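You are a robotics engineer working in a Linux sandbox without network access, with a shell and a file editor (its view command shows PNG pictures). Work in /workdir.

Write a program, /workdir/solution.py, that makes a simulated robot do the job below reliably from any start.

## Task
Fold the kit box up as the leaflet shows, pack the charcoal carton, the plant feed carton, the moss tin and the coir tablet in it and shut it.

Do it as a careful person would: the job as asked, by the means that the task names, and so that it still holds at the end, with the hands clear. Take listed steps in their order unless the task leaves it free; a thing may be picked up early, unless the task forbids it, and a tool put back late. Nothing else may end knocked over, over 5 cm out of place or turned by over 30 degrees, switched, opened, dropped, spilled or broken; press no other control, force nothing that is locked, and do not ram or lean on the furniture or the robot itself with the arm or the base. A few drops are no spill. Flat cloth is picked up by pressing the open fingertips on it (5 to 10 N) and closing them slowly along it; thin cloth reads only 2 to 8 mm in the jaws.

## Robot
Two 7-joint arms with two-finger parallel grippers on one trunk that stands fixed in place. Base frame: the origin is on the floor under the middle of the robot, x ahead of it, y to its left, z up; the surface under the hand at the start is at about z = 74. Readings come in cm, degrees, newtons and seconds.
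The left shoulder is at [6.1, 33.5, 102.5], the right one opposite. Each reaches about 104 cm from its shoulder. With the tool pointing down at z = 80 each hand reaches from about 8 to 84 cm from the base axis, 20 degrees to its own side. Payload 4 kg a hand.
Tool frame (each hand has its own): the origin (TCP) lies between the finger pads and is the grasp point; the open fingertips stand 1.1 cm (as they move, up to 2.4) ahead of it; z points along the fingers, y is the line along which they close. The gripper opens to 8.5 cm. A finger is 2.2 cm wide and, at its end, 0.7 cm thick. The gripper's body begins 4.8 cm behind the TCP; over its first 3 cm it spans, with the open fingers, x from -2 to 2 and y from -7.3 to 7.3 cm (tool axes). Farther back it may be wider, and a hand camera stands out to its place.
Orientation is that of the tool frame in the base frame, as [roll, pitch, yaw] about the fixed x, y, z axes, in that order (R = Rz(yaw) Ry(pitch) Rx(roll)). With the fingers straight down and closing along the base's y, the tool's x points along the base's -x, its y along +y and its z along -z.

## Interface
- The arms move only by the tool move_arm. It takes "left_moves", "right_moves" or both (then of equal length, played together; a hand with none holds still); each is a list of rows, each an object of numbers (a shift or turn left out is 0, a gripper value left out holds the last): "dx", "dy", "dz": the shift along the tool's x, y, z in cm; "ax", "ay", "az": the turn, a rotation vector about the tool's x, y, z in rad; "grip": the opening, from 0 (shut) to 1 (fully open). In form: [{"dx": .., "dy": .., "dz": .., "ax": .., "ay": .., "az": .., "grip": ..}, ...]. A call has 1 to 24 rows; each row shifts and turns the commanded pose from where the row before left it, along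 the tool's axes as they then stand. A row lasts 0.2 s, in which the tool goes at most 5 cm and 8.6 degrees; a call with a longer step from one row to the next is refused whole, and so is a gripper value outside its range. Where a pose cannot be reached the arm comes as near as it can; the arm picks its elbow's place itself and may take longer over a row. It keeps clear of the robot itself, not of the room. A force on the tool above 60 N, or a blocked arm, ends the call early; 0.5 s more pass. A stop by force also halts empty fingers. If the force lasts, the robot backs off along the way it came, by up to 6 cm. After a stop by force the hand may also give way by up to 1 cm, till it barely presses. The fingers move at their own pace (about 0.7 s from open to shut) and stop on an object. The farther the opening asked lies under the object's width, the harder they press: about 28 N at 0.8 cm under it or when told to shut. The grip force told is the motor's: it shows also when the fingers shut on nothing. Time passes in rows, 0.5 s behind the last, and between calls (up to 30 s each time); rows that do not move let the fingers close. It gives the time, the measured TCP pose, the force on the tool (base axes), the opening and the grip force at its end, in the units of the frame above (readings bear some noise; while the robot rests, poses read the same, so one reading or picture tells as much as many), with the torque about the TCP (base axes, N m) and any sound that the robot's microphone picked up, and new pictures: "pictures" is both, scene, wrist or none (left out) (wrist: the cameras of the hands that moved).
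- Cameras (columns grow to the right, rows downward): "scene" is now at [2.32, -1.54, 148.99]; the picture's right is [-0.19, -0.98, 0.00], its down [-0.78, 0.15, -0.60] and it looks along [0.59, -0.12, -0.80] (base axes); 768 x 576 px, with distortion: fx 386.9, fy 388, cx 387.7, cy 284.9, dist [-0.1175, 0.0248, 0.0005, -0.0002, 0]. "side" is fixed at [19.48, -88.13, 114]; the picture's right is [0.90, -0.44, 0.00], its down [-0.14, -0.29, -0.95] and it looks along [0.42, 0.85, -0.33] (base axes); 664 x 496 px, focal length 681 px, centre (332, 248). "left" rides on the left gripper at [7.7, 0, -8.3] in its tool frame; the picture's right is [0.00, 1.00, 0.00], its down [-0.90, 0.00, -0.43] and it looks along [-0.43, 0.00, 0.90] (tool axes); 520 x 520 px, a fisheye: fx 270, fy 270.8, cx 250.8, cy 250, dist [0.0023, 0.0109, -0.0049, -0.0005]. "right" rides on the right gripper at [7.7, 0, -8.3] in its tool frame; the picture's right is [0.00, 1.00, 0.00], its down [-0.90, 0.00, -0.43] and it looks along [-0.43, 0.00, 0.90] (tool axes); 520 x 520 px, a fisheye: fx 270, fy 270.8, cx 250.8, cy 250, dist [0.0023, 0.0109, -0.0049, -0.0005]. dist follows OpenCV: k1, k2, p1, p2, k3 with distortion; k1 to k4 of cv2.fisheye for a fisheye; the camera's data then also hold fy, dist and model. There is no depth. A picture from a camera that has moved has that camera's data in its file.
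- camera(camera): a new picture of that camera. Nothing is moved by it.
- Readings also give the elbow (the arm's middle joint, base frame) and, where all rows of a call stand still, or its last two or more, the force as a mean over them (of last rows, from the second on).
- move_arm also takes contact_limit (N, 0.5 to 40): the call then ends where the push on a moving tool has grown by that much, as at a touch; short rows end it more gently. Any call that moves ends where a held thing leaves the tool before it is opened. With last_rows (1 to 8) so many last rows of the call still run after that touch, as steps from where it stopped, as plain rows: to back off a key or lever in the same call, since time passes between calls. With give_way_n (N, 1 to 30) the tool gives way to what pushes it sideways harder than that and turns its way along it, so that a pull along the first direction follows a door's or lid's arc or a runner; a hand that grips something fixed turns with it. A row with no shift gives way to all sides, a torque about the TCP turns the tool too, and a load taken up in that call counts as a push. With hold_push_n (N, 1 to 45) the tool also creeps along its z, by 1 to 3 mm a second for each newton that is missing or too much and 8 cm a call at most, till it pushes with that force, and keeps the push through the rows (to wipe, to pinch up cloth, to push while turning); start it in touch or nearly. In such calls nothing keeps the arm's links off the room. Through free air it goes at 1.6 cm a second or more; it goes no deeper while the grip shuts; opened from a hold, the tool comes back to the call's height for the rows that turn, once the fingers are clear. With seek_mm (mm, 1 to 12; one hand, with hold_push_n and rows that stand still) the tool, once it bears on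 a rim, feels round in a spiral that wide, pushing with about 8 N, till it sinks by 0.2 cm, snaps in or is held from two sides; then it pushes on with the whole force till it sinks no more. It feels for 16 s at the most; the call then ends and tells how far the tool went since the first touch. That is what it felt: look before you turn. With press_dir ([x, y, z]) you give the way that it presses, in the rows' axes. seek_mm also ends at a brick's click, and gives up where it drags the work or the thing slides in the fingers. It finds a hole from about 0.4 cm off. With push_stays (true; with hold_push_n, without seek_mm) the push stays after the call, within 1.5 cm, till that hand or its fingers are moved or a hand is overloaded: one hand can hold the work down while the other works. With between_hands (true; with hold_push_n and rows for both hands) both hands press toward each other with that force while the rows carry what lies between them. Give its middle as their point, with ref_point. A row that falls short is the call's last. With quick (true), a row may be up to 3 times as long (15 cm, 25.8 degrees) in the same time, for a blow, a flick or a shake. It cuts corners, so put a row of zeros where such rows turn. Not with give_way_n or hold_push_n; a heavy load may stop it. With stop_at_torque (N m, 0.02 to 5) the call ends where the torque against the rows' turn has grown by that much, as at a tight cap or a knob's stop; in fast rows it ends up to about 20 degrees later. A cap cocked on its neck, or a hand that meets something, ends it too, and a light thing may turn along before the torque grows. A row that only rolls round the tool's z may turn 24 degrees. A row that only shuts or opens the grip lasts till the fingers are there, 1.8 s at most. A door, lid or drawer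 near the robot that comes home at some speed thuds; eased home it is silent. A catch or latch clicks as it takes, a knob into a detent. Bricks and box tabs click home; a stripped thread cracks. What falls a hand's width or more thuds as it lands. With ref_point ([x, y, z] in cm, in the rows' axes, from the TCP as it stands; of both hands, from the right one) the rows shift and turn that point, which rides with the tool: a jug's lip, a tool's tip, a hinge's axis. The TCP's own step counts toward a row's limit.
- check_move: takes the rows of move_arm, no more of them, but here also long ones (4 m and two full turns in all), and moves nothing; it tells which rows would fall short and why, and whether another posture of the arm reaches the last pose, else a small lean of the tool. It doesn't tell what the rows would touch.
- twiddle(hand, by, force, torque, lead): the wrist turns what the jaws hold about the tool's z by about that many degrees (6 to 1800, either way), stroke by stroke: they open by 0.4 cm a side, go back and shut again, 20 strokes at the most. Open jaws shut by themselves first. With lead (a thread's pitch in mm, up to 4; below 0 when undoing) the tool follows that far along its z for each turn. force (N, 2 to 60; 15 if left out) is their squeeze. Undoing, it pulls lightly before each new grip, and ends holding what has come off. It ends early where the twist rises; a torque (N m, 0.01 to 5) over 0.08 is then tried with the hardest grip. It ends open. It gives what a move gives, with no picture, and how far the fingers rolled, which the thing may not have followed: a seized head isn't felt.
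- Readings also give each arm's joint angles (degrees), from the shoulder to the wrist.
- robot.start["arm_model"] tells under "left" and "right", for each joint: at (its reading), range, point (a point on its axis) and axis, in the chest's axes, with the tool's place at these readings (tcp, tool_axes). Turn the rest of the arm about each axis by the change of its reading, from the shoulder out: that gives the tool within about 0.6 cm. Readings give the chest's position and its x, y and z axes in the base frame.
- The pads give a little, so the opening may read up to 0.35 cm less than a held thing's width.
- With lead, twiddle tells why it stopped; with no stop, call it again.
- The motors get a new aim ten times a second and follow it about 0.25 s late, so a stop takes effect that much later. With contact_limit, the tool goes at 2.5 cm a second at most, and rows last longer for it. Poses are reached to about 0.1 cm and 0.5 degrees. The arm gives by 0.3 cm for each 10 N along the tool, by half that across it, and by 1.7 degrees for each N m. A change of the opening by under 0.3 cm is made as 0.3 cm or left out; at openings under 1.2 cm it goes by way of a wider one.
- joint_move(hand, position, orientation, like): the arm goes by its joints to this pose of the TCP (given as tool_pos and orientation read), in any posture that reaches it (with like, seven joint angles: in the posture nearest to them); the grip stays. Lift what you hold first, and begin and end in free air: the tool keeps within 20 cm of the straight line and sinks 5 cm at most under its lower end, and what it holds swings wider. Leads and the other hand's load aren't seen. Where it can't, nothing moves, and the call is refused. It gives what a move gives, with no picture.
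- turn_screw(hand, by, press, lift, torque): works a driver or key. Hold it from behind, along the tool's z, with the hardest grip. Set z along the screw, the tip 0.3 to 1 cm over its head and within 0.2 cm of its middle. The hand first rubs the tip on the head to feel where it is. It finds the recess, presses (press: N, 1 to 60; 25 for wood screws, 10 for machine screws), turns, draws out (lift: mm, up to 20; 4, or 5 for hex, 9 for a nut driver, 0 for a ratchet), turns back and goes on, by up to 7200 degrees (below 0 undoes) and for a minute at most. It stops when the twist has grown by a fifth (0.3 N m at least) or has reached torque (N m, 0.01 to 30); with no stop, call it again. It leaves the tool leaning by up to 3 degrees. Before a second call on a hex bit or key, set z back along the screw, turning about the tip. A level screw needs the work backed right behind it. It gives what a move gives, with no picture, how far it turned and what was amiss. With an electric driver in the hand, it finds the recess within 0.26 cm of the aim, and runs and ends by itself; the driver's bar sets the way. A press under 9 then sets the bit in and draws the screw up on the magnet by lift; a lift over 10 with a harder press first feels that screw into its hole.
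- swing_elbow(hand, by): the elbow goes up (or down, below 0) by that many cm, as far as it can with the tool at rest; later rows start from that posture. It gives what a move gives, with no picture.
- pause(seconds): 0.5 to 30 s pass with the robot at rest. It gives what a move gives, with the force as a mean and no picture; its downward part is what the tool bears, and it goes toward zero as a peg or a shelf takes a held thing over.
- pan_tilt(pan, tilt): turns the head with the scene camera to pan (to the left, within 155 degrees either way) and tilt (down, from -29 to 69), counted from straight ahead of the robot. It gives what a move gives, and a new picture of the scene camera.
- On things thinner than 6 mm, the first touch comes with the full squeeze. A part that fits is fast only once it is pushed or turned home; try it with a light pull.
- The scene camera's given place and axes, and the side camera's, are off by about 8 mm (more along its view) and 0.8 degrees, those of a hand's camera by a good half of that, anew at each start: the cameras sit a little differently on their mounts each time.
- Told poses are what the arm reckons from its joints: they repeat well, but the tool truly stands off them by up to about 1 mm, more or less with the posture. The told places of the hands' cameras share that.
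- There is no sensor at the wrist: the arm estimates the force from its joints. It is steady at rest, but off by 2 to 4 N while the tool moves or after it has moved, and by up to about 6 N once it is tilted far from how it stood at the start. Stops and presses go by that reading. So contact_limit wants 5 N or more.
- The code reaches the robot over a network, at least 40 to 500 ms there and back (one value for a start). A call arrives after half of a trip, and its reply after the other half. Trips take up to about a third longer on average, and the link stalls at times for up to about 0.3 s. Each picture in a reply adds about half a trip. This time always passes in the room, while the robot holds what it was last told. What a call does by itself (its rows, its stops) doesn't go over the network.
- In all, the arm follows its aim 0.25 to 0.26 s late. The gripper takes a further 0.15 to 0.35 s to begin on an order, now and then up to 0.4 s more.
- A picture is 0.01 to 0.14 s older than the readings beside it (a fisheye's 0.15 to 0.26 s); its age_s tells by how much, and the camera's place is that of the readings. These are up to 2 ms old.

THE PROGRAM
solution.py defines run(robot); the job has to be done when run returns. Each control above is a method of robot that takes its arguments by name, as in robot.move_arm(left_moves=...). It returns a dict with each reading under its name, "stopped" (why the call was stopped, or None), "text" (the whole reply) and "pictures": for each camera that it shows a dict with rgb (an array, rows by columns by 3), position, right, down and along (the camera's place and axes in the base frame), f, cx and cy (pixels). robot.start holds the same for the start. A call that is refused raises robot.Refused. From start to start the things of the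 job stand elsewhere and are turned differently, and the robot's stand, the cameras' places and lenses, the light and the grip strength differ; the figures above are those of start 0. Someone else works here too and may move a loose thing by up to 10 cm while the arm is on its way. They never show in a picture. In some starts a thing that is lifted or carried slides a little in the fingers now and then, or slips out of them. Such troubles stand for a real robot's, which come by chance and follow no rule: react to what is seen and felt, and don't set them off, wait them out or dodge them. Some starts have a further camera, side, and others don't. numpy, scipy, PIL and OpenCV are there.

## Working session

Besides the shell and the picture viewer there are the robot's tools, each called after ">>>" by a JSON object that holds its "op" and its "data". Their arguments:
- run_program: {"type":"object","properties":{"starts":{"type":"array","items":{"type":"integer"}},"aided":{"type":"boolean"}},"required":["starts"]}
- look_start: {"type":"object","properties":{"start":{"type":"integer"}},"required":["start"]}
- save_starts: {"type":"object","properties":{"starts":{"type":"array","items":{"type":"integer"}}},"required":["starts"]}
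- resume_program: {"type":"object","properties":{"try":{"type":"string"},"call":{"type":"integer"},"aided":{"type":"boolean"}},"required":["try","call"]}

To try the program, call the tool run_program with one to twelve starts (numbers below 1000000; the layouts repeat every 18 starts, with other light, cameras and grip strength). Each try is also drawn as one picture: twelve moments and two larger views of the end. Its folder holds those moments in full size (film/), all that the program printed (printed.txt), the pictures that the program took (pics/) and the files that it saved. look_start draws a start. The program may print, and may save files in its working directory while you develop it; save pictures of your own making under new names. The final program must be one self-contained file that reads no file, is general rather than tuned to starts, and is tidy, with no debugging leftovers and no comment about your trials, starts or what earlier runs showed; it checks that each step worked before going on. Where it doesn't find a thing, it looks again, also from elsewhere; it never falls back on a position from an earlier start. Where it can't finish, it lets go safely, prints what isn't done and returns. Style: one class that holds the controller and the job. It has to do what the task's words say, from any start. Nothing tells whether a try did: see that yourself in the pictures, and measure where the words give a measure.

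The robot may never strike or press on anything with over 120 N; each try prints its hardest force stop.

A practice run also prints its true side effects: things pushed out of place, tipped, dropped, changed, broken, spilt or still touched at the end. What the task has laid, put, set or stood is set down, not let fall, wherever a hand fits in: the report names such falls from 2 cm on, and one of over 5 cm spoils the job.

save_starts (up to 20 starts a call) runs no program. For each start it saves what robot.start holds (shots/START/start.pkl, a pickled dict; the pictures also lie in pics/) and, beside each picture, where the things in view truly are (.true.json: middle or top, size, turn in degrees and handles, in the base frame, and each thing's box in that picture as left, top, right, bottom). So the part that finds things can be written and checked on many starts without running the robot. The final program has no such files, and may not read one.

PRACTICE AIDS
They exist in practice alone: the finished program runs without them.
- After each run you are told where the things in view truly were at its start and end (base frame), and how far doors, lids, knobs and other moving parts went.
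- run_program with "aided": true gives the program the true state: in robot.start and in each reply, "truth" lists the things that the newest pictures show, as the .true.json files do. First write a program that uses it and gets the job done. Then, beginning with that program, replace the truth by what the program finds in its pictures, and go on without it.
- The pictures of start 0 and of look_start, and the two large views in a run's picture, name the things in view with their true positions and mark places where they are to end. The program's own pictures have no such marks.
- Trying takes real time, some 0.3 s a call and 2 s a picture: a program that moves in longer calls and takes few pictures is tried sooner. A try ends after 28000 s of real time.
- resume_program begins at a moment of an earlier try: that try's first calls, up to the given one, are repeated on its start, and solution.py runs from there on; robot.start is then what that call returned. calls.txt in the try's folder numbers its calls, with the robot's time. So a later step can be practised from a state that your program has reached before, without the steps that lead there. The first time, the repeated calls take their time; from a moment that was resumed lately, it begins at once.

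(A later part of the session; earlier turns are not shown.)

```bash
cd /workdir && DROP='FBE|FFE|NBE|NFE' ./lg 036_start69 'shut the' 110 260 | sed -n '58,100p'; grep -n "out of reach" runs/036_start69/*.txt | head -5; grep -n "lean_on" src/*.py
```

```text
#390 931s withdraw L[-6.05,21.8,24.16] w0.0 e0.05 j6=67 Fl[1,1,0] R[-6.01,-8.09,24.18] w0.0 e0.02 j6=74 Fr[1,0,0]
      true (48.10,9.20,-1.0) FFE=90 FW=94 FLAP=70 FW=90 IW=86 LID=34 NFE=90 NS=90 NW=94 WT=93
#391 932s withdraw L[-6.04,16.0,27.17] w0.0 e0.04 j6=73 Fl[0,2,-2] R[-6.02,-14.02,27.17] w0.0 e0.04 j6=76 Fr[0,1,-1]
      true (48.10,9.20,-1.0) BW=46 FW=94 FLAP=70 FW=90 IW=86 LID=34 NBE=86 NFE=90 NW=94 WT=93
#392 934s glance Fl[-1,2,0] R[-2.54,7.12,20.06] w0.0 e2.04 j6=86 Fr[1,0,0] | right hand out of reach,approached as far as the arm can: row 6 (row 6: the arm would meet the other arm; short by 2.1 cm and 0.0 degrees)
      true (48.10,9.20,-1.0) BW=46 FBE=86 FS=90 FW=94 FLAP=70 LID=34 NBE=86 NS=90 NW=94 WT=93
!!!!! shut the box RuntimeError('a pose is out of reach') 
#393 936s let_go L[-6.16,23.96,27.13] w0.0 e0.07 j6=72 Fl[0,1,0] Fr[-1,2,1]
      true (48.10,9.20,-1.0) BW=46 FBE=86 FS=90 FW=94 FLAP=70 LID=34 NBE=86 NS=90 NW=94 WT=93
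#394 938s let_go Fl[0,1,-1] R[-2.52,-0.91,20.08] w0.0 e0.08 j6=76 Fr[1,2,0]
      true (48.10,9.20,-1.0) FW=94 FLAP=70 FW=90 IW=86 LID=34 NBE=86 NFE=90 NS=90 NW=94 WT=93
#395 939s withdraw L[-6.14,24.08,27.13] w0.0 e0.12 j6=72 Fl[0,1,-1] R[-2.44,-0.9,24.03] w0.0 e0.17 j6=83 Fr[-1,1,0]
      true (48.10,9.20,-1.0) FW=94 FLAP=70 FW=90 IW=86 LID=34 NBE=86 NFE=90 NS=90 NW=94 WT=93
#396 942s withdraw L[-5.97,16.12,27.14] w0.0 e0.13 j6=73 Fl[-1,1,1] R[-5.93,-13.9,27.19] w0.0 e0.13 j6=77 Fr[-1,2,0]
      true (48.10,9.20,-1.0) BW=46 FW=94 FLAP=70 FW=90 IW=86 LID=34 NBE=86 NFE=90 NW=94 WT=93
#397 944s withdraw L[-6.03,15.98,27.21] w0.0 e0.05 j6=73 Fl[-1,2,0] R[-6.0,-14.03,27.25] w0.0 e0.08 j6=77 Fr[-1,0,1]
      true (48.10,9.20,-1.0) BW=46 FW=94 FLAP=70 FW=90 IW=86 LID=34 NBE=86 NFE=90 NW=94 WT=93
#398 945s look L[-6.03,15.98,27.22] w0.0 e0.01 j6=73 Fl[-1,2,0] R[-6.0,-14.03,27.25] w0.0 e0.00 j6=77 Fr[-1,0,1]
      true (48.10,9.20,-1.0) BW=46 FW=94 FLAP=70 FW=90 IW=86 LID=34 NBE=86 NFE=90 NW=94 WT=93
      SEEN 0.98 (48.11,9.12,-0.7) BW=43 FBE=89 FFE=90 FS=90 FW=95 FLAP=68 FW=90 IW=90 LID=36 NBE=84 NFE=90 NS=90 NW=95 WT=90 err [(0.0), (-0.1), (0.3)] {'BW': -3, 'LID': 3, 'FLAP': -3} 0.3s
      PLAN [48.1  9.1 -0.7] -> [48.1  9.1 -0.7] ['plant feed carton', 'moss tin'] short [-0.6 -0.6] edge 31.25
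#399 947s withdraw L[-5.94,16.02,27.6] w0.0 e0.07 j6=74 Fl[1,1,-1] R[-6.02,-13.98,27.63] w0.0 e0.03 j6=78 Fr[0,0,0]
      true (48.10,9.20,-1.0) BW=46 FW=94 FLAP=70 FW=90 IW=86 LID=34 NBE=86 NFE=90 NW=94 WT=93
#400 949s glance Fl[0,3,-1] R[-2.5,7.29,20.15] w0.0 e1.96 j6=86 Fr[3,-1,-1] | right hand out of reach,approached as far as the arm can: row 6 (row 6: the arm would meet the other arm; short by 1.9 cm and 0.0 degrees)
      true (48.10,9.20,-1.0) BW=46 FBE=86 FS=90 FW=94 FLAP=70 LID=34 NBE=86 NS=90 NW=94 WT=93
!!!!! shut the box RuntimeError('a pose is out of reach') 
#401 950s let_go L[-6.13,24.0,27.66] w0.0 e0.11 j6=73 Fl[0,0,0] Fr[1,1,-1]
      true (48.10,9.20,-1.0) BW=46 FBE=86 FS=90 FW=94 FLAP=70 LID=34 NBE=86 NS=90 NW=94 WT=93
#402 952s let_go Fl[0,1,-1] R[-2.48,-0.76,20.17] w0.0 e0.03 j6=76 Fr[-1,1,-1]
      true (48.10,9.20,-1.0) FW=94 FLAP=70 FW=90 IW=86 LID=34 NBE=86 NFE=90 NS=90 NW=94 WT=93
#403 953s withdraw L[-6.13,23.99,27.66] w0.0 e0.01 j6=73 Fl[0,1,0] R[-2.44,-0.72,24.67] w0.0 e0.07 j6=84 Fr[0,1,0]
      true (48.10,9.20,-1.0) FW=94 FLAP=70 FW=90 IW=86 LID=34 NBE=86 NFE=90 NS=90 NW=94 WT=93
#404 955s withdraw L[-6.05,15.96,27.57] w0.0 e0.10 j6=73 Fl[0,2,-1] R[-6.01,-13.99,27.63] w0.0 e0.02 j6=77 Fr[1,1,-2]
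      true (48.10,9.20,-1.0) BW=46 FW=94 FLAP=70 FW=90 IW=86 LID=34 NBE=86 NFE=90 NW=94 WT=93
#405 956s withdraw L[-5.91,16.01,27.59] w0.0 e0.10 j6=74 Fl[0,0,-1] R[-5.91,-13.97,27.63] w0.0 e0.09 j6=77 Fr[0,1,-1]
      true (48.10,9.20,-1.0) BW=46 FW=94 FLAP=70 FW=90 IW=86 LID=34 NBE=86 NFE=90 NW=94 WT=93
#406 957s look L[-5.94,16.01,27.6] w0.0 e0.03 j6=74 Fl[0,1,0] R[-5.93,-13.97,27.65] w0.0 e0.03 j6=77 Fr[0,1,-1]
      true (48.10,9.20,-1.0) BW=46 FW=94 FLAP=70 FW=90 IW=86 LID=34 NBE=86 NFE=90 NW=94 WT=93
      SEEN 0.99 (48.10,9.12,-0.7) BW=43 FBE=89 FFE=90 FS=90 FW=95 FLAP=68 FW=90 IW=90 LID=36 NBE=84 NFE=90 NS=90 NW=95 WT=90 err [(-0.0), (-0.1), (0.3)] {'BW': -2, 'LID': 2, 'FLAP': -2} 0.3s
      PLAN [48.1  9.1 -0.7] -> [48.1  9.1 -0.7] ['plant feed carton', 'moss tin'] short [-0.6 -0.6] edge 31.25
#407 959s withdraw L[-6.04,16.01,27.71] w0.0 e0.11 j6=74 Fl[0,0,-1] R[-6.06,-14.02,27.57] w0.0 e0.06 j6=78 Fr[-1,0,-2]
      true (48.10,9.20,-1.0) BW=46 FW=94 FLAP=70 FW=90 IW=86 LID=34 NBE=86 NFE=90 NW=94 WT=93
#408 961s glance Fl[0,4,0] R[-2.4,7.53,20.22] w0.0 e1.74 j6=86 Fr[3,-1,-1] | right hand out of reach,approached as far as the arm can: row 6 (row 6: the arm would meet the other arm; short by 1.8 cm and 0.0 degrees)
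runs/036_start69/log.txt:878:#392 934s glance:800<find:810 Fl[-1,2,0] R[-2.54,7.12,20.06] w0.0 e2.04 j6=86 Fr[1,0,0] | right hand out of reach,approached as far as the arm can: row 6 (row 6: the arm would meet the other arm; short by 2.1 cm and 0.0 degrees)
runs/036_start69/log.txt:880:!!!!! shut the box RuntimeError('a pose is out of reach') 
runs/036_start69/log.txt:897:#400 949s glance:800<find:810 Fl[0,3,-1] R[-2.5,7.29,20.15] w0.0 e1.96 j6=86 Fr[3,-1,-1] | right hand out of reach,approached as far as the arm can: row 6 (row 6: the arm would meet the other arm; short by 1.9 cm and 0.0 degrees)
runs/036_start69/log.txt:899:!!!!! shut the box RuntimeError('a pose is out of reach') 
runs/036_start69/log.txt:916:#408 961s glance:800<find:810 Fl[0,4,0] R[-2.4,7.53,20.22] w0.0 e1.74 j6=86 Fr[3,-1,-1] | right hand out of reach,approached as far as the arm can: row 6 (row 6: the arm would meet the other arm; short by 1.8 cm and 0.0 degrees)
src/b_motion.py:186:    def lean_on(self, hand, force):
src/f_fold.py:10:        self.lean_on(hand, 34)
src/g_lid.py:89:        self.lean_on('right', 30)
src/g_lid.py:152:        self.lean_on('right', 15)
```

```bash
cd /workdir && cat src/f_fold.py
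```

```text
    # ---------------------------------------------------------------- holding and bending card

    def pin(self, hand, v, lean=30):
        """Holds the floor down at v with shut fingers that lean away from the other hand."""
        axes = rot(U, lean if hand == 'right' else -lean) @ frame(U)
        self.withdraw()
        self.fly(hand, [self.touching(np.array([0, v, z]), axes) for z in (13, 7)], 0)
        self.guarded(hand, [self.touching(np.array([0, v, 0.5]), axes)])
        self.lean_on(hand, 34)
        self.holder = hand
        self.look()
        if np.linalg.norm(self.tip(hand) - [0, v, 0.4]) > 1.5:
            raise RuntimeError('the box is not under the finger')

    def pinch(self, hand, least, most):
        """Shuts the fingers on card of a thickness between least and most."""
        if not least < self.jaws(hand, 0) < most:
            raise RuntimeError(f'the {hand} hand missed the card')

    def expect(self, name, angle, least):
        """Looks whether a crease stays folded, at about angle and no less than least."""
        self.box[name] = angle
        self.look(name)
        if self.box[name] < least:
            raise RuntimeError(f'the {name} did not stay folded')

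    def beside(self, crease, out, camera, r, z, lean=5.0, width=5.0, finger=1):
        """The pose with a finger's inner face r out from a crease and z up; the hand leans outward.

        finger is 1 for the outer finger and -1 for the one nearer the box.
        """
        axes = rot(np.cross(UP, out), lean) @ frame(camera)
        return self.at(np.array([*crease, 0]) + r * out + z * UP, axes, width, finger * out)

    def bend(self, pose, out, radius, start, top, end):
        """Pushes a panel from start over to top with the left hand, holds it till it takes the crease,
        and lets it back to end. pose(r, z) puts the pushing face r out from the crease and z up."""
        def arc(angle):
            return polar(radius, angle) + polar(BOARD / 2, angle - 90) + [0, BOARD / 2]

        self.go('left', [pose(*arc(angle)) for angle in np.linspace(start, top, 11)])
        onward, extra = polar(1, top + 90), 0.0
        for _ in range(5):
            short = -extra - onward @ [self.lag('left') @ out, self.lag('left')[2]]
            if short < 0.1:
                break
            extra += min(0.8, 1.5 * short)
            self.go('left', [pose(*(arc(top) + extra * onward))] * 2)
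        self.wait(6)
        self.go('left', [pose(*arc(angle)) for angle in np.linspace(top, end, 10)])

    # ---------------------------------------------------------------- the tray

    def fold_side(self, name, su):
        """Lifts a side by its edge, takes it again lower down and creases it well past upright."""
        def pose(r, z):
            return self.beside((8.14 * su, 4), su * U, V, r, z)

        if self.holder != 'right':
            self.make_room(FOR_SIDES, FOR_FRONT)
            self.pin('right', -4)
        edge, bite = 5.16, 1.15
        self.fly('left', [pose(edge + 1, 9), pose(edge + 1, 1)], 5)
        if self.box[name] < 6:
            self.go('left', [pose(edge + 0.7, -0.2)] * 2)
            for _ in range(2):
                self.go('left', [pose(edge - bite, -0.2)] * 3, pace=0.6)
                felt = su * self.tip('left')[0] + self.width('left') / 2 + 0.1
                self.box['x'], self.box['y'], _ = self.to_base(su * (felt - 8.14 - edge) * U)
                if su * self.force('left')[0] > 12:
                    break
            if su * self.force('left')[0] < 7:
                raise RuntimeError('the finger missed the edge')
            self.go('left', [pose(np.sqrt(edge ** 2 - z ** 2) - bite - 0.1 * z, z)
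                             for z in [*np.linspace(-0.2, 0.3, 6), *np.linspace(0.6, 2.75, 8)]])
            self.go('left', [pose(edge - 0.3, 2.5), pose(edge + 1.3, 2.5), pose(edge + 1.3, 0.1)])
        self.guarded('left', [pose(r - np.interp(z, (2.6, 4.2), (bite, 0.4)), max(0.1, z - 0.85))
                              for r, z in polar(edge, np.arange(8, 61, 6.5)).T]
                     + [pose(1, edge - 1.55), pose(0, edge - 1.35)], limit=25)
        self.bend(pose, su * U, 3.7, 60, 154, 50)
        self.box.update({name[:-4] + 'front ear': -33, name[:-4] + 'back ear': -33})
        self.expect(name, 93, 89)

    def fold_ear(self, name, su, sv):
        """Takes an ear loosely between the fingers and turns it round its crease into the tray."""
        hand, other = ('right', 'left') if sv < 0 else ('left', 'right')
        if self.holder != other:
            self.make_room(FOR_FRONT)
            self.pin(other, *((2, 30) if sv < 0 else (-3, 25)))

        def fork(angle, z=3.0, width=0.6):
            way = rot(UP, su * sv * angle) @ (sv * V)
            return self.at(np.array([8.2 * su, 8.31 * sv, z]) + 4.3 * way, frame(-su * way), width)

        start = max(-12, self.box[name])
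        self.fly(hand, [fork(start, 14, 5), fork(start, 6, 5)], 5)
        self.guarded(hand, [fork(start, 3, 5)])
        self.go(hand, [fork(max(0, start))] * 4, 0.6)
        self.go(hand, [fork(angle) for angle in np.linspace(max(0, start), 147, 21)])
        self.wait(6)
        self.go(hand, [fork(angle) for angle in np.linspace(147, 85, 10)])
        self.go(hand, [fork(85, 3, 2)] * 3 + [fork(85, 7.5, 2)], 2)
        self.box[name.split()[0] + ' side'] = 85
        self.expect(name, 84, 40)

    def hold_for_front(self):
        if self.holder != 'left':
            self.make_room(FOR_FRONT)
            self.pin('left', -0.5)

    def front(self, r, z, lean, width=5.0, finger=1):
        return self.beside((-1, -8.65), -V, U, r, z, lean, width, finger)

    def tip_forward(self):
        """Tips the tray by a front ear, so that the table bends the front wall up far enough for a finger."""
        def on_ear(z, width=0.3):
            return self.at(np.array([-4.4, -8.55, z]), frame(U), width)

        if self.box['front wall'] > 9:
            return
        self.make_room(FOR_FRONT)
        self.withdraw()
        self.stand_by()
        self.fly('right', [on_ear(14, 4), on_ear(7, 4)], 4)
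        self.guarded('right', [on_ear(2.2, 4)])
        self.go('right', [on_ear(2.2)] * 2, 0)
        self.pinch('right', 0.15, 0.6)
        self.go('right', [self.tilted(on_ear(2), angle) for angle in np.linspace(0, 40, 14)])
        self.wait(3)
        self.go('right', [self.tilted(on_ear(2), angle) for angle in np.linspace(40, 0, 14)])
        self.jaws('right', 2)
        self.expect('front wall', 16, 6)

    def raise_front(self):
        """Gets a slanted finger under the front wall's end and pushes it upright."""
        self.hold_for_front()
        self.fly('right', [self.front(12.3, 10, 35), self.front(12.3, 3, 35)], 5)
        self.guarded('right', [self.front(12.3, 0.6, 35), self.front(10.2, 0.6, 35)])
        self.go('right', [self.front(*polar(max(9, 10.2 - angle / 25), angle) + [0, 0.14], 35)
                          for angle in range(10, 100, 10)])
        self.wait(2)
        self.go('right', [self.front(*polar(9, angle) + [0, 0.14], 35) for angle in (80, 65, 50)]
                + [self.front(13.8, 5, 45)])
        self.expect('front wall', 45, 30)

    def seat_ears(self):
        """Presses both front ears down to the floor, which sets the sides upright."""
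        def astride(z):
            return self.at(np.array([0, -8.6, z]), frame(-V), 8.2)

        self.fly('right', [astride(15), astride(8)], 8.2)
        self.go('right', [astride(6.2)] + [astride(4.7)] * 8 + [astride(6.2)], pace=0.6)
        self.go('right', [astride(14)], pace=4.5)

    def roll_inner_wall(self):
        """Rolls the inner wall over the ears between the fingers and presses its tabs into their slots."""
        def inner_wall(bend, radius):
            return [0, 5.26] + polar(0.68, 90 + bend / 2) + polar(radius, 90 + bend) + polar(BOARD / 2, bend)

        def upright(v, z, width):
            return self.at(np.array([-1, v, z]), frame(U), width)

        self.hold_for_front()
        self.seat_ears()
        self.fly('right', [self.front(15, 12, 45, 2.5, -1), self.front(12.5, 3.8, 45, 2.5, -1)], 2.5)
        self.guarded('right', [self.front(r, z, 45, 2.5, -1) for r, z in ((7.5, 3.8), (5.8, 6.2))])
        self.opening['right'] = 5.5
        self.go('right', [self.front(*polar(8.4, angle) + [0, 0.14], 45, 5.5, -1) for angle in range(46, 91, 11)]
                + [self.front(*inner_wall(bend, 2.6 + 0.7 * bend / 90), 45, 5.5, -1) for bend in range(0, 91, 10)])
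        foot = np.array([0.2, 1.96])
        for bend in range(105, 166, 15):
            span = inner_wall(bend, 3.3) - foot
            width = np.linalg.norm(span)
            self.go('right', [self.front(*foot, np.degrees(np.arctan2(span[1], -span[0])), width)], width)
            if bend <= 135 and self.lag('right')[2] > 0.65:
                raise RuntimeError('the inner wall jams on the ears')
        self.go('right', [upright(-7.5, 2.3, 3)] * 3, 3)
        self.go('right', [upright(-7.5, 0.6, 3)] * 2, pace=1.0)
        for width in (2.2, 1.6, 1.0):
            self.go('right', [upright(width / 2 - 8.8, 0.5, width)] * 5, width)
        for push in (0, 0.3, 0.6):
            self.go('right', [upright(-8.3 - push, 0.5, 1)] * (12 if push else 4), 0)
            if self.width('right') < 1.3:
                break
        self.go('right', [upright(-8.3, 0.5, 3)] * 4, 3)
        self.fly('right', [upright(-8.3, 8, 3)])
        self.go('right', [upright(-8.2, 7, 0)] * 4 + [upright(-8.2, 5.7, 0)] * 2, 0)
        for force in (5, 10, 16, 24):
            self.press('right', [self.aim['right']] * 6, force, -UP)
            self.settle('right')
        self.fly('right', [self.shifted('right', 6 * UP)])
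        tray = {name: 90 for name in CREASES if 'side' in name or 'front' in name or name == 'wall top'}
        self.box.update(tray, **{'inner wall': 90})
        self.expect('front wall', 90, 75)
        if not self.clicks:
            raise RuntimeError('the tabs did not click')
        self.box.update(tray)
```

```bash
cd /workdir && cat src/d_look.py src/e_place.py
```

```text
    # ---------------------------------------------------------------- looking

    def lookout(self, hand):
        """The pose, well above the box, from which a hand's camera sees its half of it."""
        top = self.stacked(self.box_slabs(self.box))[0][:, 2].max() - self.table
        spot = self.to_base((16 if hand == 'left' else -14) * V)
        return self.over(hand, spot, self.box['yaw'], max(22, top + 8))

    def withdraw(self, hands=HANDS):
        """Takes hands straight up off the work and on to their lookouts."""
        if self.holder in hands:
            self.fly(self.holder, [self.shifted(self.holder, 7 * UP)])
            self.holder = None
        goals = {hand: self.lookout(hand) for hand in hands}
        rises = {hand: goals[hand][0][2] - self.aim[hand][0][2] - 3 for hand in hands}
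        if max(rises.values()) > 1:
            self.move({hand: [self.shifted(hand, max(0, rises[hand]) * UP)] for hand in hands}, pace=4.5)
        self.opening.update({hand: 0.0 for hand in hands})
        self.move({hand: [goals[hand]] for hand in hands}, pace=4.5)
        for hand in hands:
            self.settle(hand)

    def stand_by(self):
        """Takes the left hand out beyond the lid."""
        self.fly('left', [self.over('left', self.to_base(43 * V), self.box['yaw'], 25)])

    def survey(self):
        """Finds the flat box, sets the cameras right by its outline and maps the table."""
        views = [self.view(name, picture) for name, picture in self.reply['pictures'].items()
                 if name in self.mount]
        self.box = self.search_box(views, np.arange(35, 81, 3), np.arange(-25, 53, 3), np.arange(-90, 91, 10))
        self.opening = {hand: 0.0 for hand in HANDS}
        spots = {'left': self.to_base(14 * V), 'right': self.to_base(0 * V) - 22 * V}
        for roll in (90, 0):
            self.move({hand: [self.over(hand, spots[hand], np.sign(self.roll[hand]) * roll)] for hand in HANDS},
                      pace=4.5)
            views += self.photograph()
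        self.search_near(views, 4, 12)
        self.box, support = self.fit(views, self.box_slabs, self.box, {'x': 3, 'y': 3, 'yaw': 8}, 'card',
                                     (2, 1.5, 1, 0.6, 0.4, 0.4, 0.4), calibrate=True)
        if self.share(support) < 0.7:
            raise RuntimeError('the flat box is not in sight')
        self.map_table(views)

    def search_near(self, views, shift, turn):
        """Seeks the box within a shift and a turn of where it is thought to be."""
        for shifts, turns in ((np.arange(-shift, shift + 1, 2), np.arange(-turn, turn + 1, 6)),
                              (np.arange(-2, 2.1, 0.5), np.arange(-6, 7, 2))):
            self.box = self.search_box(views, self.box['x'] + shifts, self.box['y'] + shifts,
                                       self.box['yaw'] + turns)

    @staticmethod
    def share(support, least=0):
        """The part of an outline in sight that lies on edges; at least so many of its points count."""
        return support[:, 0].sum() / max(least, support[:, 1].sum() + 4)

    def scan(self, views, name):
        """Sets a crease to the angle at which the box best fills the card-coloured pixels.

        Of angles that look alike, the one nearest to that expected is taken.
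        """
        angles = np.arange(-48 if 'ear' in name else 0, 121, 6.0)
        votes = [self.card_votes(view) for view in views]
        scores = []
        for angle in angles:
            slabs = self.box_slabs({**self.box, name: angle})
            scores.append(sum((vote * self.silhouette(view, slabs)).sum() for view, vote in zip(views, votes)))
        self.box[name] = angles[np.argmax(np.array(scores) - 1.0 * abs(angles - self.box[name]))]

    def locate(self, views, unsure):
        """Fits the box to the views; gives how much of its outline agrees with them."""
        for name in unsure:
            self.scan(views, name)
        spread = {'x': 1.5, 'y': 1.5, 'yaw': 5, **{name: 4 for name in unsure}}
        self.box, support = self.fit(views, self.box_slabs, self.box, spread, 'card', (1.5, 1, 0.6, 0.4, 0.4))
        return self.share(support)

    def look(self, *unsure, hands=HANDS):
        """Finds the box anew with the hands that are free, and the angles of the creases named."""
        hands = [hand for hand in hands if hand != self.holder]
        self.withdraw(hands)
        views = self.photograph(hands)
        expected = dict(self.box)
        if self.locate(views, unsure) < 0.7:
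            self.box = dict(expected)
            self.search_near(views, 14, 48)
            if self.locate(views, unsure) < 0.55:
                self.box = expected
                raise RuntimeError('the box is not where or how it should be')

    def glance(self, spot):
        self.fly('right', [self.over('right', spot, 0)])
        return self.photograph(['right'])

    def find(self, name):
        """Looks for a thing where it was last seen, then all over the table; in doubt, from two sides.

        The places of the other things in sight are brought up to date as well.
        """
        spots = [self.middle(self.things[name])] if self.things[name] else []
        for spot in spots + [np.array([self.edge + x, y, 0]) for y in (-15, 10, -35) for x in (15, 35)]:
            views = self.glance(spot)
            found = self.find_thing(views, name, self.around(spot, 18))
            if not found or found['sure'] < 0.75:
                views += self.glance(spot - [4, 10, 0])
                found = self.find_thing(views, name, self.around(spot, 18), upset=True)
            if found:
                break
        else:
            raise RuntimeError(f'the {name} is not in sight')
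        self.things[name] = found
        for other in self.others(name):
            seen = self.find_thing(views, other, self.around(self.middle(self.things[other]), 12))
            if seen and seen['sure'] > 0.75:
                self.things[other] = seen

    # ---------------------------------------------------------------- making room

    @staticmethod
    def spread_out(places, points):
        """Points of the box frame in the base frame, for each of the box's places (x, y, yaw)."""
        turn = np.exp(1j * np.radians(places[:, 2:]))
        spots = places[:, :1] + 1j * places[:, 1:2] + turn * (points[:, 0] + 1j * points[:, 1])
        return np.stack([spots.real, spots.imag], -1)

    def shortfall(self, places, needs):
        """By how many cm each place of the box misses the reach, the table or the room that are needed."""
        short = [max(NEAREST, self.edge + needs['table']) - places[:, 0]]
        for hand, wrist in needs['wrists']:
            way = self.spread_out(places, np.array([wrist]))[:, 0] - SHOULDER[hand][:2]
            short.append(np.hypot(np.hypot(*way.T), self.table + wrist[2] - SHOULDER[hand][2]) - REACH)
        for u0, u1, v0, v1 in needs['clear']:
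            border = rim([(u0, v0), (u1, v0), (u1, v1), (u0, v1)], 2.0)[0]
            short.append(-self.room_at(self.spread_out(places, border)).min(axis=1))
        return np.max(short, axis=0)

    @staticmethod
    def clearance(places, needs, spots):
        """How far each spot lies outside the room needed, for each place of the box."""
        offset = (spots[:, 0] + 1j * spots[:, 1] - places[:, :1] - 1j * places[:, 1:2]) \
            * np.exp(-1j * np.radians(places[:, 2:]))
        return np.min([np.hypot(offset.real - offset.real.clip(u0, u1), offset.imag - offset.imag.clip(v0, v1))
                       for u0, u1, v0, v1 in needs['clear']], axis=0)

    def loose(self):
        """The things seen on the table."""
        return [name for name, thing in self.things.items() if thing and self.off_middle(thing) > 8]

    def in_the_way(self, places, needs, margin):
        """For each place of the box, which of the loose things lie in the room needed there."""
        spots = np.array([self.middle(self.things[name]) for name in self.loose()])
        return self.clearance(places, needs, spots.reshape(-1, 3)) < 3.0 + 0.7 * margin[:, None]

    def here(self):
        return np.array([self.box['x'], self.box['y'], self.box['yaw']])

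    def plan(self, needs, later):
        """The best place for the box, or the one it has if that will do, and the things in its way."""
        grid = np.meshgrid(np.arange(self.edge + 8, self.edge + 30, 0.5), np.arange(-5, 40, 0.5), [0.0])
        places = np.vstack([self.here(), np.stack(grid, -1).reshape(-1, 3)])
        margin = np.where(np.arange(len(places)) > 0, 1.2, 0.0)
        blocking = self.in_the_way(places, needs, margin)
        for part in (0.33, 0.66):
            blocking |= self.in_the_way(places[0] + part * (places - places[0]), needs, 0 * margin)
        cost = 5 * np.maximum(0, self.shortfall(places, needs) + margin) + 2 * blocking.sum(axis=1)
        cost += 0.04 * np.linalg.norm((places - places[0])[:, :2], axis=1) + margin
        for need in later:
            cost += np.clip(3 * (self.shortfall(places, need) + margin), 0, 1.5)
            cost += 0.7 * self.in_the_way(places, need, margin).sum(axis=1)
        cost[0] += max(0, abs(self.box['yaw']) - 6)
        best = cost.argmin()
        return places[best], [name for name, blocks in zip(self.loose(), blocking[best]) if blocks]

    def make_room(self, needs, *later):
        """Slides the box, and sets things aside, till it lies as a part of the job needs."""
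        for _ in range(8):
            goal, blocking = self.plan(needs, later)
            if blocking:
                self.withdraw()
                self.find(blocking[0])
                self.set_aside(blocking[0], np.linspace(self.here(), goal, 4), (needs, *later))
            elif (goal != self.here()).any():
                self.withdraw()
                self.slide(goal)
            else:
                return
            self.look()
        raise RuntimeError('there is no room to work on the box')

    def poses_along(self, goal, poses):
        """The ways of hands that keep their poses on the box, as poses gives them, while it goes to goal."""
        start, ways = self.here(), []
        for place in np.linspace(start, goal, 16):
            self.box.update(zip(('x', 'y', 'yaw'), place))
            ways.append(poses())
        self.box.update(zip(('x', 'y', 'yaw'), start))
        return {hand: [way[hand] for way in ways] for hand in ways[0]}

    def slide(self, goal):
        """Slides the box: by its near side once that is up, else with a fingertip on each of two ears."""
        if self.box['near side'] > 60:
            def pinch(z, width):
                return self.at(np.array([-8.14, 0, z]), frame(V), width)

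            self.fly('right', [self.over('right', (goal[0] - 5, min(goal[1], self.box['y']) - 30), 0)])
            self.fly('left', [pinch(16, 4), pinch(7, 4)], 4)
            self.guarded('left', [pinch(2.5, 4)])
            self.pinch('left', 0.15, 1.0)
            self.move(self.poses_along(goal, lambda: {'left': pinch(2.5 - 0.3, 0.3)}), pace=1.0)
            self.jaws('left', 3)
        else:
            def tips(su, z):
                return {'left': self.touching(np.array([10.8 * su, 11, z]), rot(U, -15) @ frame(U)),
                        'right': self.touching(np.array([-10.8 * su, -11, z]), rot(U, 25) @ frame(U))}

            def strain(su):
                return max(max(self.stretch(hand, *pose) - REACH, self.edge + 2 - pose[0][0])
                           for hand, way in self.poses_along(goal, lambda: tips(su, 0)).items() for pose in way)

            step = goal - self.here()
            goal = self.here() + step * min(1, 12 / np.hypot(*step[:2]))
            su = min((-1, 1), key=strain)
            self.move({hand: [pose] for hand, pose in tips(su, 5).items()}, pace=4.5)
            for hand in HANDS:
                self.settle(hand)
            self.move({hand: [tips(su, z)[hand] for z in (1, -0.4)] for hand in HANDS})
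            self.move(self.poses_along(goal + 0.15 * (goal - self.here()), lambda: tips(su, -0.4)))
        self.box.update(zip(('x', 'y', 'yaw'), goal))
```

```bash
cd /workdir && cat src/h_things.py
```

```text
    # ---------------------------------------------------------------- the things

    def holding(self, thing, grip):
        """The right hand's pose on a thing. A grip is (turn from the thing's length, lean, width)."""
        turn, lean, width = grip
        axes = rot(UP, thing['yaw'] + turn) @ rot(V, -lean) @ frame(U)
        tip = np.array([thing['x'], thing['y'], self.table + thing['foot'] + 0.7])
        tip += axes[:, 2] * [0.9, 0.9, 0] + 0.5 * np.sin(np.radians(lean)) * UP
        return tip - axes[:, 2] * tip_ahead(width), axes

    def others(self, name):
        return [other for other, thing in self.things.items() if thing and other != name]

    def leeway(self, name, thing, points):
        """How far points keep from the other things and, on a thing's side of them, from the tray's walls."""
        walls = np.sign(self.off_middle(thing) - 8.2) * (abs(self.to_box(points)[:, :2]).max(axis=1) - 8.2) - 1.2
        return min([walls.min()] + [self.gap_to(other, points).min() for other in self.others(name)])

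    def finger_room(self, name, thing, grip, play):
        """The leeway of fingers that stand play off a thing."""
        corners = [(x, side * (grip[2] / 2 + play + 0.9), 0) for side in (-1, 1) for x in (-1.1, 0, 1.1)]
        return self.leeway(name, thing, self.middle(thing) + corners @ self.holding(thing, grip)[1].T)

    def awkward(self, name, thing, grip, play):
        """By how many cm a grip on a thing lacks reach or room."""
        place, axes = self.holding(thing, grip)
        roll = self.lean_and_roll(axes, ROLL_MIDDLE['right'])[2] - self.bearing('right', place, axes)
        return max(self.stretch('right', place, axes) - (REACH - 1), (abs(roll) - 130) / 10,
                   -self.finger_room(name, thing, grip, play))

    def best_grip(self, name):
        """The grip on a thing that is most upright and needs the least turning."""
        def effort(grip):
            roll = (thing['yaw'] + grip[0] - self.box['yaw'] - 60 + 180) % 360 - 180
            return (20 * max(0, self.awkward(name, thing, grip, 0.8) + 0.3) + grip[1] / 15 + abs(roll) / 150
                    + 5 * (grip[1] > 25 or grip[2] > breadth))

        thing = self.things[name]
        length, breadth, _ = thing['size']
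        return min([(turn, lean, length if turn % 180 else breadth)
                    for turn in range(0, 360, 15 if length == breadth else 90) for lean in (0, 12, 25, 45)],
                   key=effort)

    def pick(self, name, grip):
        """Takes a thing in the right hand, after a look from just above whether it still lies there."""
        place, axes = self.holding(self.things[name], grip)
        self.fly('right', [(place - back * axes[:, 2], axes) for back in (12, 6)], min(8.5, grip[2] + 1.6))
        seen = self.find_thing(self.photograph(['right']), name, self.around(self.middle(self.things[name]), 12))
        if seen and seen['sure'] > 0.75 and self.distance_to(name, self.middle(seen)) > 1:
            self.things[name] = seen
            raise RuntimeError(f'the {name} has been moved')
        self.go('right', [(place - 3 * axes[:, 2], axes)])
        self.guarded('right', [(place, axes)])
        if not -0.45 < self.jaws('right', grip[2] - 0.7) - grip[2] < 0.15:
            raise RuntimeError(f'the fingers did not close on the {name} alone')
        self.carried = name

    def holds(self):
        return self.width('right') > self.opening['right'] + 0.25

    def check_hold(self):
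        if not self.holds():
            raise RuntimeError(f'the {self.carried} is not in the hand')

    def carry(self, start, goal, grip):
        """Carries a thing low but over the tray's walls and lowers it; gives whether it came all the way down."""
        first, last = (self.lean_and_roll(self.holding(end, grip)[1], ROLL_MIDDLE['right'])[2]
                       for end in (start, goal))
        way = []
        for part in np.linspace(0, 1, 13):
            thing = {key: start[key] + part * (goal[key] - start[key]) for key in 'xy'}
            foot = np.interp(self.off_middle(thing), (15, 20), (6.6, 3.0))
            way.append(self.holding({**thing, 'yaw': start['yaw'] + part * (last - first), 'foot': foot}, grip))
        for poses in (way[:1], way[1:]):
            self.go('right', poses, pace=2.5)
            self.check_hold()
        self.settle('right')
        down = self.holding({**goal, 'foot': goal['foot'] - 0.1}, grip)
        self.go('right', [down], pace=0.5, contact_limit=7)
        self.check_hold()
        return self.measured('right')[0][2] - down[0][2] < 1.5

    def put(self, goal, grip):
        """Sets the carried thing down at goal or, if something is in the way there, back where it was."""
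        start = self.things[self.carried]
        if not self.carry(start, goal, grip):
            self.carry(goal, start, grip)
            goal = start
        self.jaws('right', min(8.5, grip[2] + 0.9))
        self.things[self.carried], self.carried = goal, None
        self.fly('right', [self.shifted('right', -9 * self.aim['right'][1][:, 2])])

    def set_aside(self, name, places, needs):
        """Puts a thing down within easy reach, clear of the room needed at these places of the box."""
        thing, grip = self.things[name], self.best_grip(name)
        spots = MAP[::2, ::2][self.top[::2, ::2]]
        slack = [self.room_at(spots) - 4, spots[:, 0] - self.edge - 5,
                 REACH - 8 - np.linalg.norm(spots[:, :2] - SHOULDER['right'][:2], axis=1)]
        slack += [self.clearance(places, need, spots).min(axis=0) - 5 for need in needs]
        slack += [self.distance_to(other, spots) - 9 for other in self.others(name)]
        x, y, _ = spots[np.argmax(np.minimum(np.min(slack, axis=0), 0) - 0.02 * self.distance_to(name, spots))]
        roll = 0 if grip[2] > thing['size'][1] else 60
        self.pick(name, grip)
        self.put({**thing, 'x': x, 'y': y, 'yaw': roll - grip[0], 'foot': 0.0}, grip)

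    def nudge(self, name):
        """Draws a thing away from what hems it in with a fingertip on its top; one on end tips over."""
        thing = self.things[name]
        near = [self.to_base(point) for point in RIMS['floor'][0]]
        near += [self.middle(self.things[other]) for other in self.others(name)] * 8
        away = (self.middle(thing) - near) * [1, 1, 0]
        way = unit((away / np.linalg.norm(away, axis=1, keepdims=True) ** 4).sum(axis=0))
        if thing['size'][2] > HEADROOM:
            across = rot(UP, thing['yaw']) @ V
            way = across * np.sign(across @ way)
        axes = frame(way * np.sign(way @ (U + V)))
        top = self.middle(thing) + (self.table + thing['foot'] + thing['size'][2] + tip_ahead(0)) * UP
        self.fly('right', [(top + z * UP, axes) for z in (12, 5)], 0)
        self.go('right', [(top - 0.5 * UP, axes)], pace=0.5, contact_limit=6)
        self.press('right', [self.shifted('right', 2.5 * way)], 7, -UP, pace=0.3)
        self.settle('right')
        self.fly('right', [self.shifted('right', 9 * UP)])

    def slot(self, name, grip):
        """The free place on the box's floor nearest to the one meant for a thing."""
        def lying(u, v, roll):
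            x, y, _ = self.to_base(np.array([u, v, 0]))
            return {**self.things[name], 'x': x, 'y': y, 'yaw': self.box['yaw'] + roll - grip[0], 'foot': BOARD}

        def cost(place):
            thing = lying(*place)
            body = np.vstack([self.thing_slabs(thing)[0][0], self.middle(thing)])
            short = max(0, self.awkward(name, thing, grip, 0.45), 0.4 - self.leeway(name, thing, body))
            return 10 * short + np.linalg.norm(np.subtract(place[:2], SLOTS[name])) + (place[2] != 90)

        return lying(*min([(*SLOTS[name], 90), *product(range(-4, 5), range(-4, 5), (90, 0))], key=cost))

    def is_packed(self, name):
        """Whether a thing lies in the tray, under its rim and clear of where the wings and the flap come down."""
        thing = self.things[name]
        outline = self.to_box(self.thing_slabs(thing)[0][0])
        return abs(outline[:, :2]).max() < 7.2 and thing['foot'] + thing['size'][2] < HEADROOM

    def pack(self, name):
        """Works on a thing till it is seen to lie well in the box."""
        self.stand_by()
        for _ in range(6):
            self.look(hands=['right'])
            self.find(name)
            if self.is_packed(name):
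                return
            thing, grip = self.things[name], self.best_grip(name)
            standing, outside = thing['size'][2] > HEADROOM, name in self.loose()
            if (standing and outside) or self.finger_room(name, thing, grip, 0.8) < -0.3:
                self.nudge(name)
            elif standing or (outside and (grip[1] > 25 or grip[2] > thing['size'][1])):
                self.set_aside(name, self.here()[None], [FOR_LID])
            else:
                goal = self.slot(name, grip)
                self.pick(name, grip)
                self.put(goal, grip)
        raise RuntimeError(f'the {name} does not lie in the box')
```

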